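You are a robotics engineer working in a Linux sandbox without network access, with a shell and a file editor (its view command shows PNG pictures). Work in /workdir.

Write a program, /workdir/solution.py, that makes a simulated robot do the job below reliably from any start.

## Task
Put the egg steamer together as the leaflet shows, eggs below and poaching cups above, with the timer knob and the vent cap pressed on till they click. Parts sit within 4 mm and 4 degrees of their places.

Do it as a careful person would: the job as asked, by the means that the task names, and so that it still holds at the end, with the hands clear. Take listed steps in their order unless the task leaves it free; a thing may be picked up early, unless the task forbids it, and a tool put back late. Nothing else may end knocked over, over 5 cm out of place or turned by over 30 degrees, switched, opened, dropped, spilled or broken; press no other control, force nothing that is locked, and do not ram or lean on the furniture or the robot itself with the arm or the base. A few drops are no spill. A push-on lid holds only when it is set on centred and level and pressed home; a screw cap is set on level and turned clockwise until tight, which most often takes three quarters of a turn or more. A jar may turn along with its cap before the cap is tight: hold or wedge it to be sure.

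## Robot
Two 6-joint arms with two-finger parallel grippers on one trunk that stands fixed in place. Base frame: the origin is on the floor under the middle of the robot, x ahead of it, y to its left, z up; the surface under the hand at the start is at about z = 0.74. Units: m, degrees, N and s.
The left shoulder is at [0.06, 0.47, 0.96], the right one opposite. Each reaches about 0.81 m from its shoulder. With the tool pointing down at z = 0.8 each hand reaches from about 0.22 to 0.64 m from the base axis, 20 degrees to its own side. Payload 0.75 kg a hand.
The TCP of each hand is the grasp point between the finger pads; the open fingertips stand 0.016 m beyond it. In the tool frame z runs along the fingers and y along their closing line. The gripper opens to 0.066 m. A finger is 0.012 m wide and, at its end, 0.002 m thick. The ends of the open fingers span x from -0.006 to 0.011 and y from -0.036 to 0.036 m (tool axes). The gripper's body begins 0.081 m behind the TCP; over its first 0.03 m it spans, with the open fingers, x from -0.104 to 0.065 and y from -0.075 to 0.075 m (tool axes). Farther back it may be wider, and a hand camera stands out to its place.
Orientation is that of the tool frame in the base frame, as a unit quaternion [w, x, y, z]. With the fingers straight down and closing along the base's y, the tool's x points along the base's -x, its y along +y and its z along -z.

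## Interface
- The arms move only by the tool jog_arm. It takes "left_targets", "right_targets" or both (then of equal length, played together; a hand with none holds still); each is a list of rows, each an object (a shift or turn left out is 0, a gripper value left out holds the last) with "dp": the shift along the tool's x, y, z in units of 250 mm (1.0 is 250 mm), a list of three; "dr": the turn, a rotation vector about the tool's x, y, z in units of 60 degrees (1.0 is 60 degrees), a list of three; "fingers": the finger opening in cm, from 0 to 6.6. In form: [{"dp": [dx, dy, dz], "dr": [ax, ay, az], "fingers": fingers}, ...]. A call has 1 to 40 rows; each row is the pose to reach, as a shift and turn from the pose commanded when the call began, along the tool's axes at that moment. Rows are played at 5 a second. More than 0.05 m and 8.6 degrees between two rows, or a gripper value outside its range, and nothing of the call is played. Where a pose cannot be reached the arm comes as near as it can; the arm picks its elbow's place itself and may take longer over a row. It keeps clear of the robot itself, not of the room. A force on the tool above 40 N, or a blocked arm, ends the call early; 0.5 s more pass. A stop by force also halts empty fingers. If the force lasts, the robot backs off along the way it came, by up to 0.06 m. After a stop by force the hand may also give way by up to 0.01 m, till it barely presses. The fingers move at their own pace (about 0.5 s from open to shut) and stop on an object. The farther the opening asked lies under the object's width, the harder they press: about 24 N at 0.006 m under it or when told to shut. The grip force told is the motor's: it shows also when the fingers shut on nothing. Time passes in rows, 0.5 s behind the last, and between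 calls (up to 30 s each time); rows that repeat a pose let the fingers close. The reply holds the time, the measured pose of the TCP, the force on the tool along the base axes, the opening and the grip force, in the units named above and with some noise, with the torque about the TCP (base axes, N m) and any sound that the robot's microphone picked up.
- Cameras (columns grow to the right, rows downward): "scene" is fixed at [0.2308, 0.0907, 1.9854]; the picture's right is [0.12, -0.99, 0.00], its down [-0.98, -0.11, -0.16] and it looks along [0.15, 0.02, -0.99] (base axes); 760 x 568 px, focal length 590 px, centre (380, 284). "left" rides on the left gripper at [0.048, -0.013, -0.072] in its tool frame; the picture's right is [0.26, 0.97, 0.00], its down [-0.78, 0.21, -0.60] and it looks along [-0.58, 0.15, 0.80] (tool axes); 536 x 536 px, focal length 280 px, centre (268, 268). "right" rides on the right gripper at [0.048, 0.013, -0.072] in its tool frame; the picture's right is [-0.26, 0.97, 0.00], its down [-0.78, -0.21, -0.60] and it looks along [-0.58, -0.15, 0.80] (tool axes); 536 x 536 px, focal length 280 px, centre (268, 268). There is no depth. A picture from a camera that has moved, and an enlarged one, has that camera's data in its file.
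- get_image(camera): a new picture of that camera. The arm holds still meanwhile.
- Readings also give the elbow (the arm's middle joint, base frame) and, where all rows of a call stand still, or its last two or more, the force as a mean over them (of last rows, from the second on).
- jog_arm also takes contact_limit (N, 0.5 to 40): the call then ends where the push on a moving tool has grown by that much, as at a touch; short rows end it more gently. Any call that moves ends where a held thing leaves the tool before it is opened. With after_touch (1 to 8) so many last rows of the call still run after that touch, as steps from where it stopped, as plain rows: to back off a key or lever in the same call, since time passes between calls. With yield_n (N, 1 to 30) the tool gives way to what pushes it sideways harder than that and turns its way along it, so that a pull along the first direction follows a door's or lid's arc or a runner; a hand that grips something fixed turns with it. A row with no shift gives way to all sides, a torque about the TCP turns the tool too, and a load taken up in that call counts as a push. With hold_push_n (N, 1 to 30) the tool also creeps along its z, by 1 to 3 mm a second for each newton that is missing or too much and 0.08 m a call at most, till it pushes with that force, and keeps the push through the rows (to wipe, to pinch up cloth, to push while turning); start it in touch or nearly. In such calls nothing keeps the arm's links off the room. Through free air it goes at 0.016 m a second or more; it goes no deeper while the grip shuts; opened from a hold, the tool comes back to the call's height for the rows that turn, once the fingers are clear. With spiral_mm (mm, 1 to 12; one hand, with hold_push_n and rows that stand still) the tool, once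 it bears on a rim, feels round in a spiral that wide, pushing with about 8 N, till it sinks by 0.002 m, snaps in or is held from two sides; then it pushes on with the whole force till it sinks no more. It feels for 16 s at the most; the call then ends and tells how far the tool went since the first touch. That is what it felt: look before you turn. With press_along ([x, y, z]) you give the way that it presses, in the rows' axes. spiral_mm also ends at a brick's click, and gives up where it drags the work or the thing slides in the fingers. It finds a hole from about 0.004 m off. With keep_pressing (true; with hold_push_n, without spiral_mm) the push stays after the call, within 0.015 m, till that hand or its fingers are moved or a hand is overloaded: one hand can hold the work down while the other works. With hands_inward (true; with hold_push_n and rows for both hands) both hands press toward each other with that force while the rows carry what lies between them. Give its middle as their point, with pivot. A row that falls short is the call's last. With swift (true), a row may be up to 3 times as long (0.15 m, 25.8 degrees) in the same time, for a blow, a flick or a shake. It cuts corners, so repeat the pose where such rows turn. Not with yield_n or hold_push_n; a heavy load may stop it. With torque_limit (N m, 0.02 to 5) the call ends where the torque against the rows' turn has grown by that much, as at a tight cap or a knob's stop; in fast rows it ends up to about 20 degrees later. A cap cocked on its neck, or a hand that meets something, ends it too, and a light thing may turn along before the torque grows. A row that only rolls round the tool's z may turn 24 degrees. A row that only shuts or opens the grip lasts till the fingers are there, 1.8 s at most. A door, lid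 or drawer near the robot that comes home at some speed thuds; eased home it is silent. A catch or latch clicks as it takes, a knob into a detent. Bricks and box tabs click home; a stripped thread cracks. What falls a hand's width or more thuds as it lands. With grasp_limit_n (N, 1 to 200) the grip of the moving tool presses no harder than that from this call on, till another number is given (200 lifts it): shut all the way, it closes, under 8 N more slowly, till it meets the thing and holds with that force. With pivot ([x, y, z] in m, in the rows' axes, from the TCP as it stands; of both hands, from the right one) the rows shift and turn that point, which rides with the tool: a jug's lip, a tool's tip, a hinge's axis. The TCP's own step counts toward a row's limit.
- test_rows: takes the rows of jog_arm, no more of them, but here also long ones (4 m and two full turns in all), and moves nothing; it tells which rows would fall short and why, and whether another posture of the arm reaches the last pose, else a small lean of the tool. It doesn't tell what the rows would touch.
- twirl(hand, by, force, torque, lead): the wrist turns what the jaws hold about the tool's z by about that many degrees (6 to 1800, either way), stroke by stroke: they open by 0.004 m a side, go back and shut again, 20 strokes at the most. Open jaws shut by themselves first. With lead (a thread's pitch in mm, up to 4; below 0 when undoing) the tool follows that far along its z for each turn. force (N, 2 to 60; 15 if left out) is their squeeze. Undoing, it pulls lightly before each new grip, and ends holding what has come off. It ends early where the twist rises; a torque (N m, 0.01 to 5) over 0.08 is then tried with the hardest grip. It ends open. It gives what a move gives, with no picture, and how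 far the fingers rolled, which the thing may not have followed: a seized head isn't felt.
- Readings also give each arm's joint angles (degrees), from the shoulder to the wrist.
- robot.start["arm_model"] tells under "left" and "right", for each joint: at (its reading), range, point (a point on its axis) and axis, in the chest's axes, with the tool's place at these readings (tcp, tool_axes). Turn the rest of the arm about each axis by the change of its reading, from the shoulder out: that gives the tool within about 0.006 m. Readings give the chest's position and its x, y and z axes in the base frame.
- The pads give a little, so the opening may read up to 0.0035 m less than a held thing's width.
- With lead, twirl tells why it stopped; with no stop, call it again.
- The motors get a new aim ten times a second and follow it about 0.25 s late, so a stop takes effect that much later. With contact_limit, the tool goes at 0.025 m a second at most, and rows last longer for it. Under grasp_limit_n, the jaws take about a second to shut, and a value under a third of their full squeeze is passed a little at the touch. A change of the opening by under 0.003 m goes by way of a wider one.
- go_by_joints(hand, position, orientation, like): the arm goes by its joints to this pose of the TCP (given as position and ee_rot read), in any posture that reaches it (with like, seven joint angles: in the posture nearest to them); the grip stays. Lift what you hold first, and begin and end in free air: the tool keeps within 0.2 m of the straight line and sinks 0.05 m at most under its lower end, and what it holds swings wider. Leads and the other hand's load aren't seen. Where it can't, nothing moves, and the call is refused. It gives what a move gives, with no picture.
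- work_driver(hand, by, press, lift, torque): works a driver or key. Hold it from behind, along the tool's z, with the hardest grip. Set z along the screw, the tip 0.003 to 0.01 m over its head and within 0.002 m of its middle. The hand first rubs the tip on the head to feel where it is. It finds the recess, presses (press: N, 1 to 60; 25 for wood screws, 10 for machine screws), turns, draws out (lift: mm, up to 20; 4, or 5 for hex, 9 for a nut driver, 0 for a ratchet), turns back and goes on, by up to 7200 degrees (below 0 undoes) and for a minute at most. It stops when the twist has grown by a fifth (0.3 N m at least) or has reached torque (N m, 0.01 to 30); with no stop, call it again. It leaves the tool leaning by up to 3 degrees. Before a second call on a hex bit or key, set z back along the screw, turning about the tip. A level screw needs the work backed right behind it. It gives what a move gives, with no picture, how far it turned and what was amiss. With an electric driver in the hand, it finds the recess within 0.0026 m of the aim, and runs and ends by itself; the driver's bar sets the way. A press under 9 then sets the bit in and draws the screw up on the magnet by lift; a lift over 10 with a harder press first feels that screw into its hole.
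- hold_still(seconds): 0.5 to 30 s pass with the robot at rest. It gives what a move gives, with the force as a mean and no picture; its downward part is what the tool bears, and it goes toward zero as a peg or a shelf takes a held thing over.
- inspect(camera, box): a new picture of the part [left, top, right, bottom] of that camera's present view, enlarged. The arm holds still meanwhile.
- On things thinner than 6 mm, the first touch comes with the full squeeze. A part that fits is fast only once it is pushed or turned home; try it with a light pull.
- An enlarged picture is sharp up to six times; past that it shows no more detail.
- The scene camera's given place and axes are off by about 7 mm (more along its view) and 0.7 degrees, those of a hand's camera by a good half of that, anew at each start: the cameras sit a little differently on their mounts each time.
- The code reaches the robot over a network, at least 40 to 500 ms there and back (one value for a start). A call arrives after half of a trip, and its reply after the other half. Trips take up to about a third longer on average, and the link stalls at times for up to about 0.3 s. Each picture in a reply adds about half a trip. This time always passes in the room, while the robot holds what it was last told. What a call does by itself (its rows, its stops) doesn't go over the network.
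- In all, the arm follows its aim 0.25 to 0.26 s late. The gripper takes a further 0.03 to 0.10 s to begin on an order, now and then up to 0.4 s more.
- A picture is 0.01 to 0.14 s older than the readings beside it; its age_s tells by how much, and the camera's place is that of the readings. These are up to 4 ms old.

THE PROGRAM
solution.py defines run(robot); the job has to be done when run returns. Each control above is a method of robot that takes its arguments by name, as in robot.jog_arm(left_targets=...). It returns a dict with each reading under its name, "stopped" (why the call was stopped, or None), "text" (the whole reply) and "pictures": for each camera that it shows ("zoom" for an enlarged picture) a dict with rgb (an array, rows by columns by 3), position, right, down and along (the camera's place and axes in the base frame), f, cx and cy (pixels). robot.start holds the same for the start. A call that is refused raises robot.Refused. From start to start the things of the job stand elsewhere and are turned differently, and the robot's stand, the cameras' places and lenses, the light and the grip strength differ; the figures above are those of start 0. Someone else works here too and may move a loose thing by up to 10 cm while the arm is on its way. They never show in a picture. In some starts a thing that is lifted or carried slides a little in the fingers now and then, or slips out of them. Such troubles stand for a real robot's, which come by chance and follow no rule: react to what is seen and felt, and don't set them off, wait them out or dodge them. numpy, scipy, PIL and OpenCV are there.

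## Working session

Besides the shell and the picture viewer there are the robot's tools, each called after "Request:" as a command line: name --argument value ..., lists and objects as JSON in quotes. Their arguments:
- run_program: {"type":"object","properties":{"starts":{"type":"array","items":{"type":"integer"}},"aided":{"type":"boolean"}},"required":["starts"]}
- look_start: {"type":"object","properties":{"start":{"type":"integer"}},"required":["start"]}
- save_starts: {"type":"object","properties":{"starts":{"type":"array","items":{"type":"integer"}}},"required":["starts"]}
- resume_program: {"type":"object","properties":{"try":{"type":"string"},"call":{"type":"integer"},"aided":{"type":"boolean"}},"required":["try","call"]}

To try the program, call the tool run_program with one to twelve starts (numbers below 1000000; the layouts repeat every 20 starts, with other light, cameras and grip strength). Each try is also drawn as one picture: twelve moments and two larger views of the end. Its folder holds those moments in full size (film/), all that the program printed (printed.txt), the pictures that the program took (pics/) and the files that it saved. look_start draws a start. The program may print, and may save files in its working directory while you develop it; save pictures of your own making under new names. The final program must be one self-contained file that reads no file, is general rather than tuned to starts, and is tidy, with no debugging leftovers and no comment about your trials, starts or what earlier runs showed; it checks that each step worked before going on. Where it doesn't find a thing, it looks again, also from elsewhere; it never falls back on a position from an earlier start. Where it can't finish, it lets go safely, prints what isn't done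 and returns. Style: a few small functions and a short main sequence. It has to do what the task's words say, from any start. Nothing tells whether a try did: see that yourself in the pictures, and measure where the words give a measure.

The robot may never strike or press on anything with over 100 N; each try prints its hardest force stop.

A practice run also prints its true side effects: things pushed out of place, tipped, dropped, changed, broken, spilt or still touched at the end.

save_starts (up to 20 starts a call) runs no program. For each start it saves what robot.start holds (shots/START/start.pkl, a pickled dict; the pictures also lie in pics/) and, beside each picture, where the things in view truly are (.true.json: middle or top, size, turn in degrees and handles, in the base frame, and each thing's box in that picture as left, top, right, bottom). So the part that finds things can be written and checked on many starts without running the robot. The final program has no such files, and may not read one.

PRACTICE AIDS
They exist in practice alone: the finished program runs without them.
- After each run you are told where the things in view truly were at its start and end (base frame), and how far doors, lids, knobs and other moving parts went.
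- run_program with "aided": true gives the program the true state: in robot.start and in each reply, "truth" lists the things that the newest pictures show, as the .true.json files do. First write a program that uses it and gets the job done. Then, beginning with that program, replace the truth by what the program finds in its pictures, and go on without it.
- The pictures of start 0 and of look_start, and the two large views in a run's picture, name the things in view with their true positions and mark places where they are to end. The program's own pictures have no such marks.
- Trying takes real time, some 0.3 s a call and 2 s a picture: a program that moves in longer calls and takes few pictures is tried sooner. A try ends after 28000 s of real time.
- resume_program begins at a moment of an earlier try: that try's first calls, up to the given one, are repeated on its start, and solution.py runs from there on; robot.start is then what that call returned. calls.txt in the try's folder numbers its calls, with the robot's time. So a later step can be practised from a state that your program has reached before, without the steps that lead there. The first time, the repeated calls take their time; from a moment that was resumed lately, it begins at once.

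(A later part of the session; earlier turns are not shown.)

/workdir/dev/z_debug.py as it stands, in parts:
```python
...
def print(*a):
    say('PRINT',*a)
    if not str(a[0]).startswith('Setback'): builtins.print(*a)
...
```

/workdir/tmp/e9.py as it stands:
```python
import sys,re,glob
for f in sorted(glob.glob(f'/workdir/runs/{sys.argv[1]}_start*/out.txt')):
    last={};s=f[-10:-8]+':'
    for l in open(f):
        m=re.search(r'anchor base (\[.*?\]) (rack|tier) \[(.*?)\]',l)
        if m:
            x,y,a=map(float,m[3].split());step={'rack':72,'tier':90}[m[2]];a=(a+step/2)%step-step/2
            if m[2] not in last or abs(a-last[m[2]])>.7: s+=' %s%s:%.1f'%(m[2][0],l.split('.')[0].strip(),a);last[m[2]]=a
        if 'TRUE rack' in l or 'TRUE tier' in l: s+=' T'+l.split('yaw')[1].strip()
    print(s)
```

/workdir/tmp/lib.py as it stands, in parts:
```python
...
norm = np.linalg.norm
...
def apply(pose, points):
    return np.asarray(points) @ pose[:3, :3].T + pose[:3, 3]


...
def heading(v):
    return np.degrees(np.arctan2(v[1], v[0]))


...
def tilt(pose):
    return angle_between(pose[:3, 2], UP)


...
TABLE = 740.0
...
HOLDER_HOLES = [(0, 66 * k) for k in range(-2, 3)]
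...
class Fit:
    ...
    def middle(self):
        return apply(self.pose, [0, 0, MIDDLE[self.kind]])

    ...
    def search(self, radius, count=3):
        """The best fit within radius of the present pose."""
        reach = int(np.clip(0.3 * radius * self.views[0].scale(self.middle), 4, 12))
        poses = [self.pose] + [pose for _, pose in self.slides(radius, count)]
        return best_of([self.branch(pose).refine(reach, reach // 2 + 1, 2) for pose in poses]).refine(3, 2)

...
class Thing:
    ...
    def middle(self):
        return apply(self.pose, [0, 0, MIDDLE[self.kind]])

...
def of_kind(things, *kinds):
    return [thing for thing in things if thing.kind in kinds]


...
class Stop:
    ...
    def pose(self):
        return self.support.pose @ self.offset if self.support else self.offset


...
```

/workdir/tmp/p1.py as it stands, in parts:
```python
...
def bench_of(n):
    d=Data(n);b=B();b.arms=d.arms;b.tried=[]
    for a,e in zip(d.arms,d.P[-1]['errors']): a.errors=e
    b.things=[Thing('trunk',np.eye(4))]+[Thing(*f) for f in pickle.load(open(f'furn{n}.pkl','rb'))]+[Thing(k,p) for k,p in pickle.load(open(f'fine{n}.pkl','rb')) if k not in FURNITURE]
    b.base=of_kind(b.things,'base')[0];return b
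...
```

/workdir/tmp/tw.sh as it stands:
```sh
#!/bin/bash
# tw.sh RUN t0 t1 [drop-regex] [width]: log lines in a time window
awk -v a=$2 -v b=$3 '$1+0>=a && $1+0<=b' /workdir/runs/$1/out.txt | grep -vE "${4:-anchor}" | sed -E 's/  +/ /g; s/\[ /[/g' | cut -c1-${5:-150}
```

```bash
cd /workdir
cat > tmp/e10.py <<'E'
import sys,re,glob,numpy as np
np.set_printoptions(precision=2,suppress=True)
V=lambda s:np.array(list(map(float,re.search(r'\[(.*?)\]',s)[1].split())))
D=[]
for f in sorted(glob.glob(f'/workdir/runs/{sys.argv[1]}_start*/out.txt')):
    kind=None;a=None
    for l in open(f):
        if 'PLACE' in l: kind=l.split()[2];lean=float(re.search(r'lean (\d+)',l)[1]);a=None
        if 'PICK' in l: kind=None
        if not kind: continue
        if ' land ' in l: q=V(l.split(' q ')[1]);a=None
        if 'aim miss' in l: a=V(l)
        if 'sunk' in l and a is not None:
            s=V(l);d=s-a;c,sn=np.cos(np.radians(q[0])),np.sin(np.radians(q[0]))
            D.append((kind,d[0]*c+d[1]*sn,-d[0]*sn+d[1]*c,s[2]-1.5,a[2],q[2],lean,a[0]*c+a[1]*sn,-a[0]*sn+a[1]*c,q[4]));a=None
K=np.array([d[0] for d in D]);X=np.array([d[1:] for d in D])
for k in sorted(set(K)): print(k,(K==k).sum(),'drift r,t,z',X[K==k,:3].mean(0),X[K==k,:3].std(0),'hover r,t',X[K==k,6:8].mean(0),X[K==k,6:8].std(0),'q2 %.0f lean %.0f'%tuple(X[K==k,4:6].mean(0)))
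for lo,hi in((0,36),(36,45),(45,60),(60,200)):
    m=(X[:,4]>=lo)&(X[:,4]<hi);print('q2',lo,m.sum(),X[m,:3].mean(0),X[m,:3].std(0))
for lo,hi in((0,20),(20,35),(35,50),(50,90)):
    m=(X[:,5]>=lo)&(X[:,5]<hi);print('lean',lo,m.sum(),X[m,:3].mean(0),X[m,:3].std(0))
print(np.corrcoef(X[:,0],X[:,2])[0,1])
E
python tmp/e10.py 019
```

```text
beaker 8 drift r,t,z [ 0.11  0.14 -1.06] [0.45 0.23 0.94] hover r,t [-0.03 -0.06] [0.15 0.42] q2 51 lean 25
cap 18 drift r,t,z [ 0.17  0.26 -1.54] [0.32 0.31 0.44] hover r,t [0.08 0.08] [0.31 0.28] q2 56 lean 43
cup 30 drift r,t,z [ 0.12  0.17 -1.39] [0.39 0.37 0.94] hover r,t [ 0.11 -0.03] [0.29 0.27] q2 47 lean 33
egg 98 drift r,t,z [ 0.08  0.26 -1.21] [0.51 0.32 1.06] hover r,t [0.01 0.01] [0.37 0.33] q2 54 lean 31
knob 10 drift r,t,z [-0.07  0.33 -0.73] [0.67 0.18 1.9 ] hover r,t [0.03 0.02] [0.43 0.25] q2 42 lean 18
lid 17 drift r,t,z [ 0.83  0.26 -1.89] [0.58 0.29 1.08] hover r,t [0.16 0.14] [0.35 0.28] q2 51 lean 34
rack 11 drift r,t,z [ 0.16  0.35 -1.25] [0.72 0.49 1.24] hover r,t [ 0.1  -0.03] [0.26 0.29] q2 47 lean 22
ring 10 drift r,t,z [ 0.32  0.26 -1.19] [0.48 0.17 0.51] hover r,t [ 0.14 -0.16] [0.24 0.35] q2 46 lean 14
tier 16 drift r,t,z [ 0.28  0.42 -1.27] [0.48 0.31 1.01] hover r,t [ 0.03 -0.06] [0.37 0.46] q2 56 lean 34
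q2 0 21 [ 0.59  0.31 -0.8 ] [0.63 0.42 1.8 ]
q2 36 81 [ 0.27  0.23 -1.22] [0.57 0.35 1.11]
q2 45 68 [ 0.09  0.3  -1.34] [0.47 0.29 0.94]
q2 60 48 [-0.05  0.26 -1.56] [0.39 0.31 0.51]
lean 0 61 [ 0.12  0.32 -1.2 ] [0.51 0.25 1.09]
lean 20 73 [ 0.27  0.25 -1.29] [0.6  0.33 1.26]
lean 35 54 [ 0.16  0.22 -1.36] [0.55 0.35 0.93]
lean 50 30 [ 0.1   0.26 -1.35] [0.4  0.4  0.68]
0.4273572878906535
```

```bash
cd /workdir/tmp; cat p3.py; cat > g2.py <<'E'
from p1 import *
for n in range(20,40):
    b=bench_of(n);tray=of_kind(b.things,'tray')[0];holes=apply(tray.pose,[(*h,0) for h in HOLDER_HOLES])
    print(n,' | '.join('%s t%d%s'%(e.middle.round(),tilt(e.pose),' H' if norm((holes-e.middle)[:,:2],axis=1).min()<15 else ' FREE' if tilt(e.pose)<45 and e.middle[2]>TABLE+33 else '') for e in of_kind(b.things,'egg')).replace('. ',' ').replace('.]',']'))
E
NOCAT=1 python g2.py; ls ../shots/10 ../shots/10/pics 2>/dev/null | head; ls ../pics | head -5
```

```text
from p1 import *
b=bench_of(30);t=max(of_kind(b.things,'egg'),key=lambda t:t.middle[0]);oth=without(b.things,*of_kind(b.things,'egg','beaker','knob','rack'));names=[x.kind for x in oth]+['T'];a=b.arms[0]
pr=subdivided(EGG_PROFILE,.6);C=polar(pr[:,:1],np.arange(0,360,2),pr[:,1:]).reshape(-1,3);tg=np.gradient(pr,axis=0);N=unit(polar(tg[:,1:],np.arange(0,360,2),-tg[:,:1]).reshape(-1,3))
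def quality(H):
    P=apply(inv(H),C);n=N@H[:3,:3];back=15.5-P[:,2];k=(back>0)&(P[:,0]>-2.3-.36*back)&(P[:,0]<8.2+.21*back);P,n,back=P[k],n[k],back[k]
    i=(P[:,1]-.085*back).argmax();j=(-P[:,1]-.085*back).argmax();return max(angle_between(P[i]-P[j],n[i]),angle_between(P[j]-P[i],n[j])),P[i,1]-P[j,1]-.085*(back[i]+back[j])
for h,depth in ((29,14),(32,15),(35,11),(35,15),(40,11),(40,15),(43,12)):
    s=''
    for skew in (0,10,20,30,40,50):
        H=np.array([rot_z(sp)@shift(0,0,h)@turn([sk,0,0])@rot_y(l)@shift(-2.4,0,-depth) for sk in(skew,-skew) for sp in range(0,360,9) for l in range(90,271,3)]);T=t.pose@H
        u=within_limits(a.postures(T),.3);w=quality(H[u][0])[1];g=gaps(T[u],hand_shape(round(w)+5).skin,oth);i=g.min(1).argmax();s+=' | %d: %4.1f a%2.0f w%.0f'%(skew,g[i].min(),*quality(H[u][i]))
    print(h,depth,s)
20 [476 170 768] t16 | [425 180 781] t0 H | [508  88 761] t88 | [ 557 -101  762] t88 | [ 478 -140  762] t88
21 [609 292 761] t89 | [420 195 781] t0 H | [324 186 779] t0 FREE | [517 213 761] t89 | [448 -71 778] t0 FREE
22 [422 180 767] t39 | [295 -35 779] t0 FREE | [ 324 -191  779] t0 FREE | [430 276 779] t0 FREE | [ 402 -240  761] t104
23 [606 290 757] t105 | [492 314 761] t88 | [419 177 781] t0 H | [418 111 781] t1 H | [390 -39 771] t88
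24 [366 227 779] t0 FREE | [574 182 769] t0 | [638 157 760] t105 | [418 -42 780] t0 H | [ 418 -109  780] t0 H
25 [456 299 762] t86 | [639 262 760] t88 | [402 130 781] t0 H | [ 625 -149  761] t87 | [405  -2 781] t0 H
26 [685  54 769] t1 | [ 582 -328  761] t103 | [ 371 -309  771] t105 | [ 424 -142  781] t0 H | [ 487 -283  762] t106
27 [550 125 760] t87 | [ 405 -197  771] t88 | [448 268 779] t0 FREE | [418 -41 781] t0 H | [ 620 -273  762] t82
28 [476 300 761] t89 | [417 189 781] t0 H | [418 122 780] t1 H | [643 281 761] t90 | [ 349 -213  778] t0 FREE
29 [634 197 761] t87 | [408  78 781] t0 H | [411  12 781] t2 H | [629 141 761] t90 | [553 183 769] t0
30 [557 168 769] t0 | [422 161 766] t44 | [655  37 768] t1 | [368   5 781] t0 H | [ 310 -220  771] t26
31 [648 260 771] t88 | [495 110 761] t105 | [632 193 761] t103 | [553 160 761] t88 | [ 411 -111  781] t0 H
32 [700 261 762] t89 | [420 191 781] t0 H | [420 124 780] t1 H | [344 -55 778] t0 FREE | [ 522 -128  760] t88
33 [689 332 768] t0 | [396 414 780] t1 FREE | [604 267 769] t0 | [406 114 781] t1 H | [398 -68 779] t0 FREE
34 [587 243 779] t0 FREE | [411  95 781] t0 H | [413  29 781] t1 H | [415 -37 781] t0 H | [623 124 769] t1
35 [433  38 781] t0 H | [355 -70 779] t0 FREE | [425 -94 781] t0 H | [ 512 -202  761] t89 | [ 331 -166  779] t0 FREE
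36 [651 204 761] t106 | [510 152 760] t104 | [ 481 -231  767] t16 | [421 -51 780] t0 H | [ 424 -117  780] t0 H
37 [465 119 768] t28 | [368  60 775] t56 | [ 525 -263  761] t85 | [ 456 -267  764] t61 | [520 145 761] t88
38 [546 335 779] t0 FREE | [681 295 761] t90 | [609 264 769] t0 | [492 -81 761] t88 | [486 211 761] t105
39 [536  70 761] t88 | [347  -1 779] t0 FREE | [649  96 761] t89 | [ 422 -272  779] t0 FREE | [ 412 -212  781] t0 H
../shots/10:
pics
start.pkl

../shots/10/pics:
000_left.json
000_left.png
000_left.true.json
000_right.json
000_right.png
```

```bash
cd /workdir/tmp; python -c "
import cv2
a=cv2.imread('../shots/10/pics/000_scene.png');cv2.imwrite('a.png',cv2.resize(a[60:400,120:640],None,fx=2,fy=2,interpolation=cv2.INTER_CUBIC))"; NOCAT=1 python p3.py; NOCAT=1 python -c "
from p1 import *
b=bench_of(30)
for t in b.things: print(t.kind,t.middle.round(),round(heading(t.pose[:3,0])),end='; ')"
```

```text
29 14  | 0: -6.0 a 2 w42 | 10: -5.2 a 5 w43 | 20: -4.6 a11 w44 | 30: -6.6 a17 w46 | 40: -3.2 a21 w48 | 50:  4.9 a20 w50
32 15  | 0: -5.4 a 7 w42 | 10: -1.8 a10 w43 | 20: -3.8 a16 w44 | 30: -3.6 a20 w45 | 40:  3.2 a24 w47 | 50:  6.0 a24 w50
35 11  | 0: -6.0 a 5 w42 | 10: -4.0 a 8 w43 | 20: -4.8 a14 w44 | 30: -2.6 a20 w45 | 40: -2.4 a21 w48 | 50:  6.0 a19 w50
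35 15  | 0: -2.0 a11 w41 | 10: -2.4 a15 w42 | 20: -2.6 a20 w43 | 30: -2.1 a23 w45 | 40:  6.2 a26 w47 | 50:  6.1 a26 w49
40 11  | 0: -2.5 a10 w41 | 10: -2.6 a15 w42 | 20: -4.2 a19 w43 | 30: -2.2 a23 w44 | 40:  2.2 a26 w47 | 50:  7.1 a25 w50
40 15  | 0: -1.4 a18 w39 | 10: -1.2 a21 w40 | 20:  0.2 a24 w41 | 30: -0.2 a29 w43 | 40:  8.6 a32 w45 | 50: 11.2 a30 w48
43 12  | 0: -1.8 a15 w39 | 10: -1.6 a20 w40 | 20: -2.8 a24 w41 | 30:  0.6 a26 w43 | 40:  9.2 a30 w45 | 50:  9.2 a27 w49
trunk [0. 0. 0.] 0; leaflet [718. 138. 745.] -4; tray [369.  72. 755.] 0; board [ 461. -332.  750.] 0; board [461. 370. 750.] 1; base [509.  26. 790.] -90; tier [ 362. -331.  767.] 0; rack [339. 355. 772.] 20; lid [ 558. -331.  794.] 0; ring [577. 309. 780.] 0; beaker [ 372. -121.  780.] 0; cup [301. 204. 765.] -1; cup [301. 126. 765.] 0; cup [275.  33. 765.] 0; cup [256. -47. 763.] 0; cap [ 517. -213.  747.] 1; knob [ 446. -176.  750.] 0; egg [557. 168. 769.] 0; egg [422. 161. 766.] 1; egg [655.  37. 768.] 5; egg [368.   5. 781.] 0; egg [ 310. -220.  771.] -10; 
```

View /workdir/tmp/a.png

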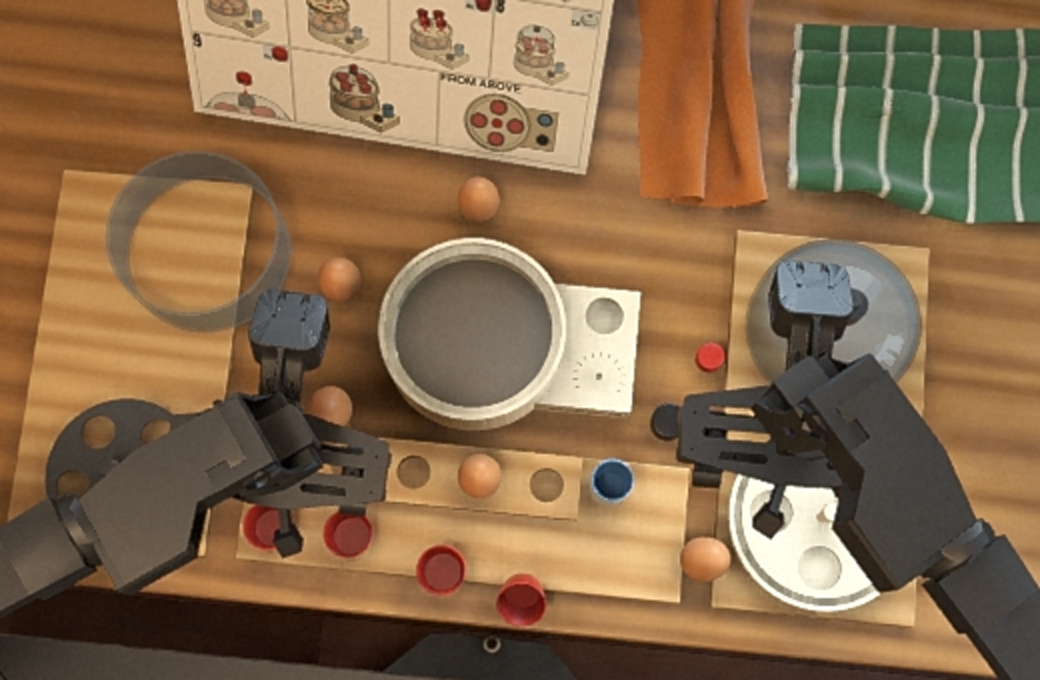

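```bash
cd /workdir; for f in $(grep -l "left the tool" runs/0[12]*_start*/out.txt); do echo == $f; grep -E "PICK|PLACE|PRINT|identify|thud" $f | grep -B3 -A4 "PRINT.*left the tool" | sed -E 's/ +/ /g' | cut -c1-150; done; tmp/tw.sh 019_start34 395 450 'anchor' 160
```

```text
== runs/013_start24/out.txt
 431.0 PLACE beaker seat [ 606. -146. 762.] tilt 0 lean 18 call 247
 462.1 PICK rack left [370. 386. 771.] tilt 0 lean 36 call 269 cpu 79
 479.1 PLACE rack seat [567. -19. 780.] tilt 0 lean 36 call 276
 479.9 PRINT Setback: stopped in row 1 (left hand): the held thing left the tool; the commanded pose is now the measured one
 487.7 identify rack [371.3 383.8 771.7] 0.71 [65. 72. 77.] err [0.9 0.4 2.7] tilt 0.0/0 [142, 143, 144] d024
 487.7 identify egg [364.2 223.7 781.1] 0.11 [ 8. 9. 14.] err [ -8.7 -46.6 12.6] tilt 30.3/89 [145, 146, 147] d025
 487.7 identify egg [373.6 271. 771.4] 0.66 [56. 66. 75.] err [0.5 0.9 2.4] tilt 89.3/89 [148, 149, 150] d026
 487.7 PRINT Stopped because enough. Not done: rack, egg, ring, tier, cup, lid, cap.
== runs/018_start22/out.txt
 745.0 PICK egg right [ 341. -132. 771.] tilt 88 lean 34 call 442 cpu 134
 765.4 PLACE egg seat [485. -5. 788.] tilt 0 lean 54 call 449
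 768.3 TEXT 450 jog_arm ['heard: thud', 'stopped in row 10 (right hand): the held thing left the tool; the commanded pose is now the measured one'] st
 768.3 PRINT Setback: stopped in row 10 (right hand): the held thing left the tool; the commanded pose is now the measured one
 776.4 identify egg [ 511.4 -215.4 760.3] 0.69 [72. 61. 73.] err [ 0.1 -0.3 0.3] tilt 89.6/89 [231, 232, 233] d059
 776.4 PICK egg right [ 511. -215. 760.] tilt 90 lean 36 call 461 cpu 141
 799.4 PLACE egg seat [485. -5. 788.] tilt 0 lean 54 call 468
 841.3 identify egg [484.2 -5.3 814.5] 0.73 [85. 53. 78.] err [-0.6 -0.1 1. ] tilt 3.5/3 [249, 250, 251] d070
--
1917.7 identify cup [ 355.8 -240.4 756.3] 0.52 [55. 40. 56.] err [-0.1 -0.6 1.1] tilt 0.6/0 [505, 506, 507] d173
1917.7 PICK cup right [300. 88. 771.] tilt 82 lean 22 call 1081 cpu 357
1948.0 PLACE cup seat [579. 23. 858.] tilt 0 lean 60 call 1088
1950.5 PRINT Setback: stopped in row 9 (right hand): the held thing left the tool; the commanded pose is now the measured one
1962.0 identify cup [298.5 70.3 765.7] 0.56 [63. 55. 50.] err [-0.7 -0.2 0.7] tilt 0.5/0 [510, 511, 512] d175
1962.0 PICK cup left [298. 70. 766.] tilt 0 lean 36 call 1097 cpu 367
1989.4 PLACE cup seat [579. 23. 858.] tilt 0 lean 36 call 1104
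2046.9 identify cup [579.8 21.8 877.6] 0.54 [58. 51. 54.] err [0.6 0.4 0.6] tilt 0.6/0 [531, 532, 533] d182
== runs/018_start25/out.txt
 541.3 identify egg [403.6 -1. 779.6] 0.71 [76. 72. 63.] err [0.4 0.3 0. ] tilt 9.9/10 [160, 161, 162] d029
 541.3 PICK egg left [638. 261. 761.] tilt 88 lean 29 call 305 cpu 94
 558.4 PLACE egg seat [628. 87. 788.] tilt 0 lean 60 call 311
 560.7 PRINT Setback: stopped in row 9 (left hand): the held thing left the tool; the commanded pose is now the measured one
 569.1 identify egg [627.3 267.5 760.2] 0.64 [65. 0. 61.] err [-0.1 -0.2 0.1] tilt 103.0/105 [165, 166, 167] d031
 569.1 PICK egg left [402. 130. 781.] tilt 1 lean 34 call 320 cpu 98
 589.6 PLACE egg seat [628. 87. 788.] tilt 0 lean 33 call 327
 629.2 PICK egg left [404. -1. 780.] tilt 10 lean 40 call 354 cpu 107
== runs/019_start36/out.txt
 272.3 PRINT Setback: the knob does not go in
 275.0 PLACE knob seat [ 545. -144. 774.] tilt 0 lean 20 call 144
 281.9 TEXT 145 jog_arm ['heard: thud', 'stopped in row 30 (right hand): the held thing left the tool; the commanded pose is now the measured one'] st
 281.9 PRINT Setback: stopped in row 30 (right hand): the held thing left the tool; the commanded pose is now the measured one
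 291.5 identify base [561.9 -40.8 788.3] 0.06 [4. 8. 6.] err [-46.5 -22.6 0.6] tilt 0.5/0 [92, 93, 94] d006
 291.5 identify base [495.4 -35. 790. ] 0.79 [87. 76. 71.] err [-32.1 -45. 2. ] tilt 0.0/0 [95, 96, 97] d007
 291.5 identify beaker [ 352.2 -169.3 772.5] 0.10 [ 7. 22. 0.] err [52.8 2.8 -7.7] tilt 81.5/0 [98, 99, 100] d008
 291.5 identify beaker [ 299.9 -174.4 777.7] 0.46 [54. 57. 31.] err [ 0.5 -2.9 -2.5] tilt 0.4/0 [101, 102, 103] d009
 399.4 refit beaker True 0.61 [68. 54. 60.] moved [0.1 -0.3 -0.1 0.4 0.2 -0. ] err [-0.1 -0.2 0.7] tilt 0.3/0 [117, 118, 119] d015
 399.4 misfit [0.1 -0.1 0.7] tilt 0.2
 399.4 CHECK beaker True [0.7]
 399.4 PICK cup right [331. -121. 766.] tilt 0 lean 0 call 219 cpu 107
 411.0 refit cup True 0.67 [67.] moved [0.3 -1. -0.1 -0. -0.2 0. ] [121] d016
 416.3 land 2 miss [0.6 -0.4 -0.1] q [51. 34. 95. -0. 53. -4.]
 417.5 sunk [0.7 -0.1 0.2] F [1.1, 0.4, 1.6]
 419.0 grip 0 ->0.0 26.1
 420.4 grip 65 ->64.9 0.0
 420.4 PRINT Setback: the fingers missed the cup
 420.4 withdraw from [332. -121.2 779.6] F [0.5, -0.9, 1.5]
 429.7 identify cup [327.8 -122.4 759.7] 0.06 [7. 0. 9.] err [-26.6 -61.3 -5.5] tilt 85.2/0 [123, 124, 125] d017
 429.7 identify cup [354.9 -61.7 766.3] 0.59 [60. 62. 56.] err [-0.3 -0.2 1.2] tilt 0.3/0 [126, 127, 128] d018
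 429.7 PICK cup right [355. -62. 766.] tilt 0 lean 0 call 237 cpu 116
 444.3 refit cup True 0.63 [63.] moved [-0.2 -0.3 -0.3 -0.2 -0.3 0. ] [129] d019
 449.5 land 2 miss [-0.3 -0.2 0.2] q [54. 44. 76. -0. 62. 36.]
```

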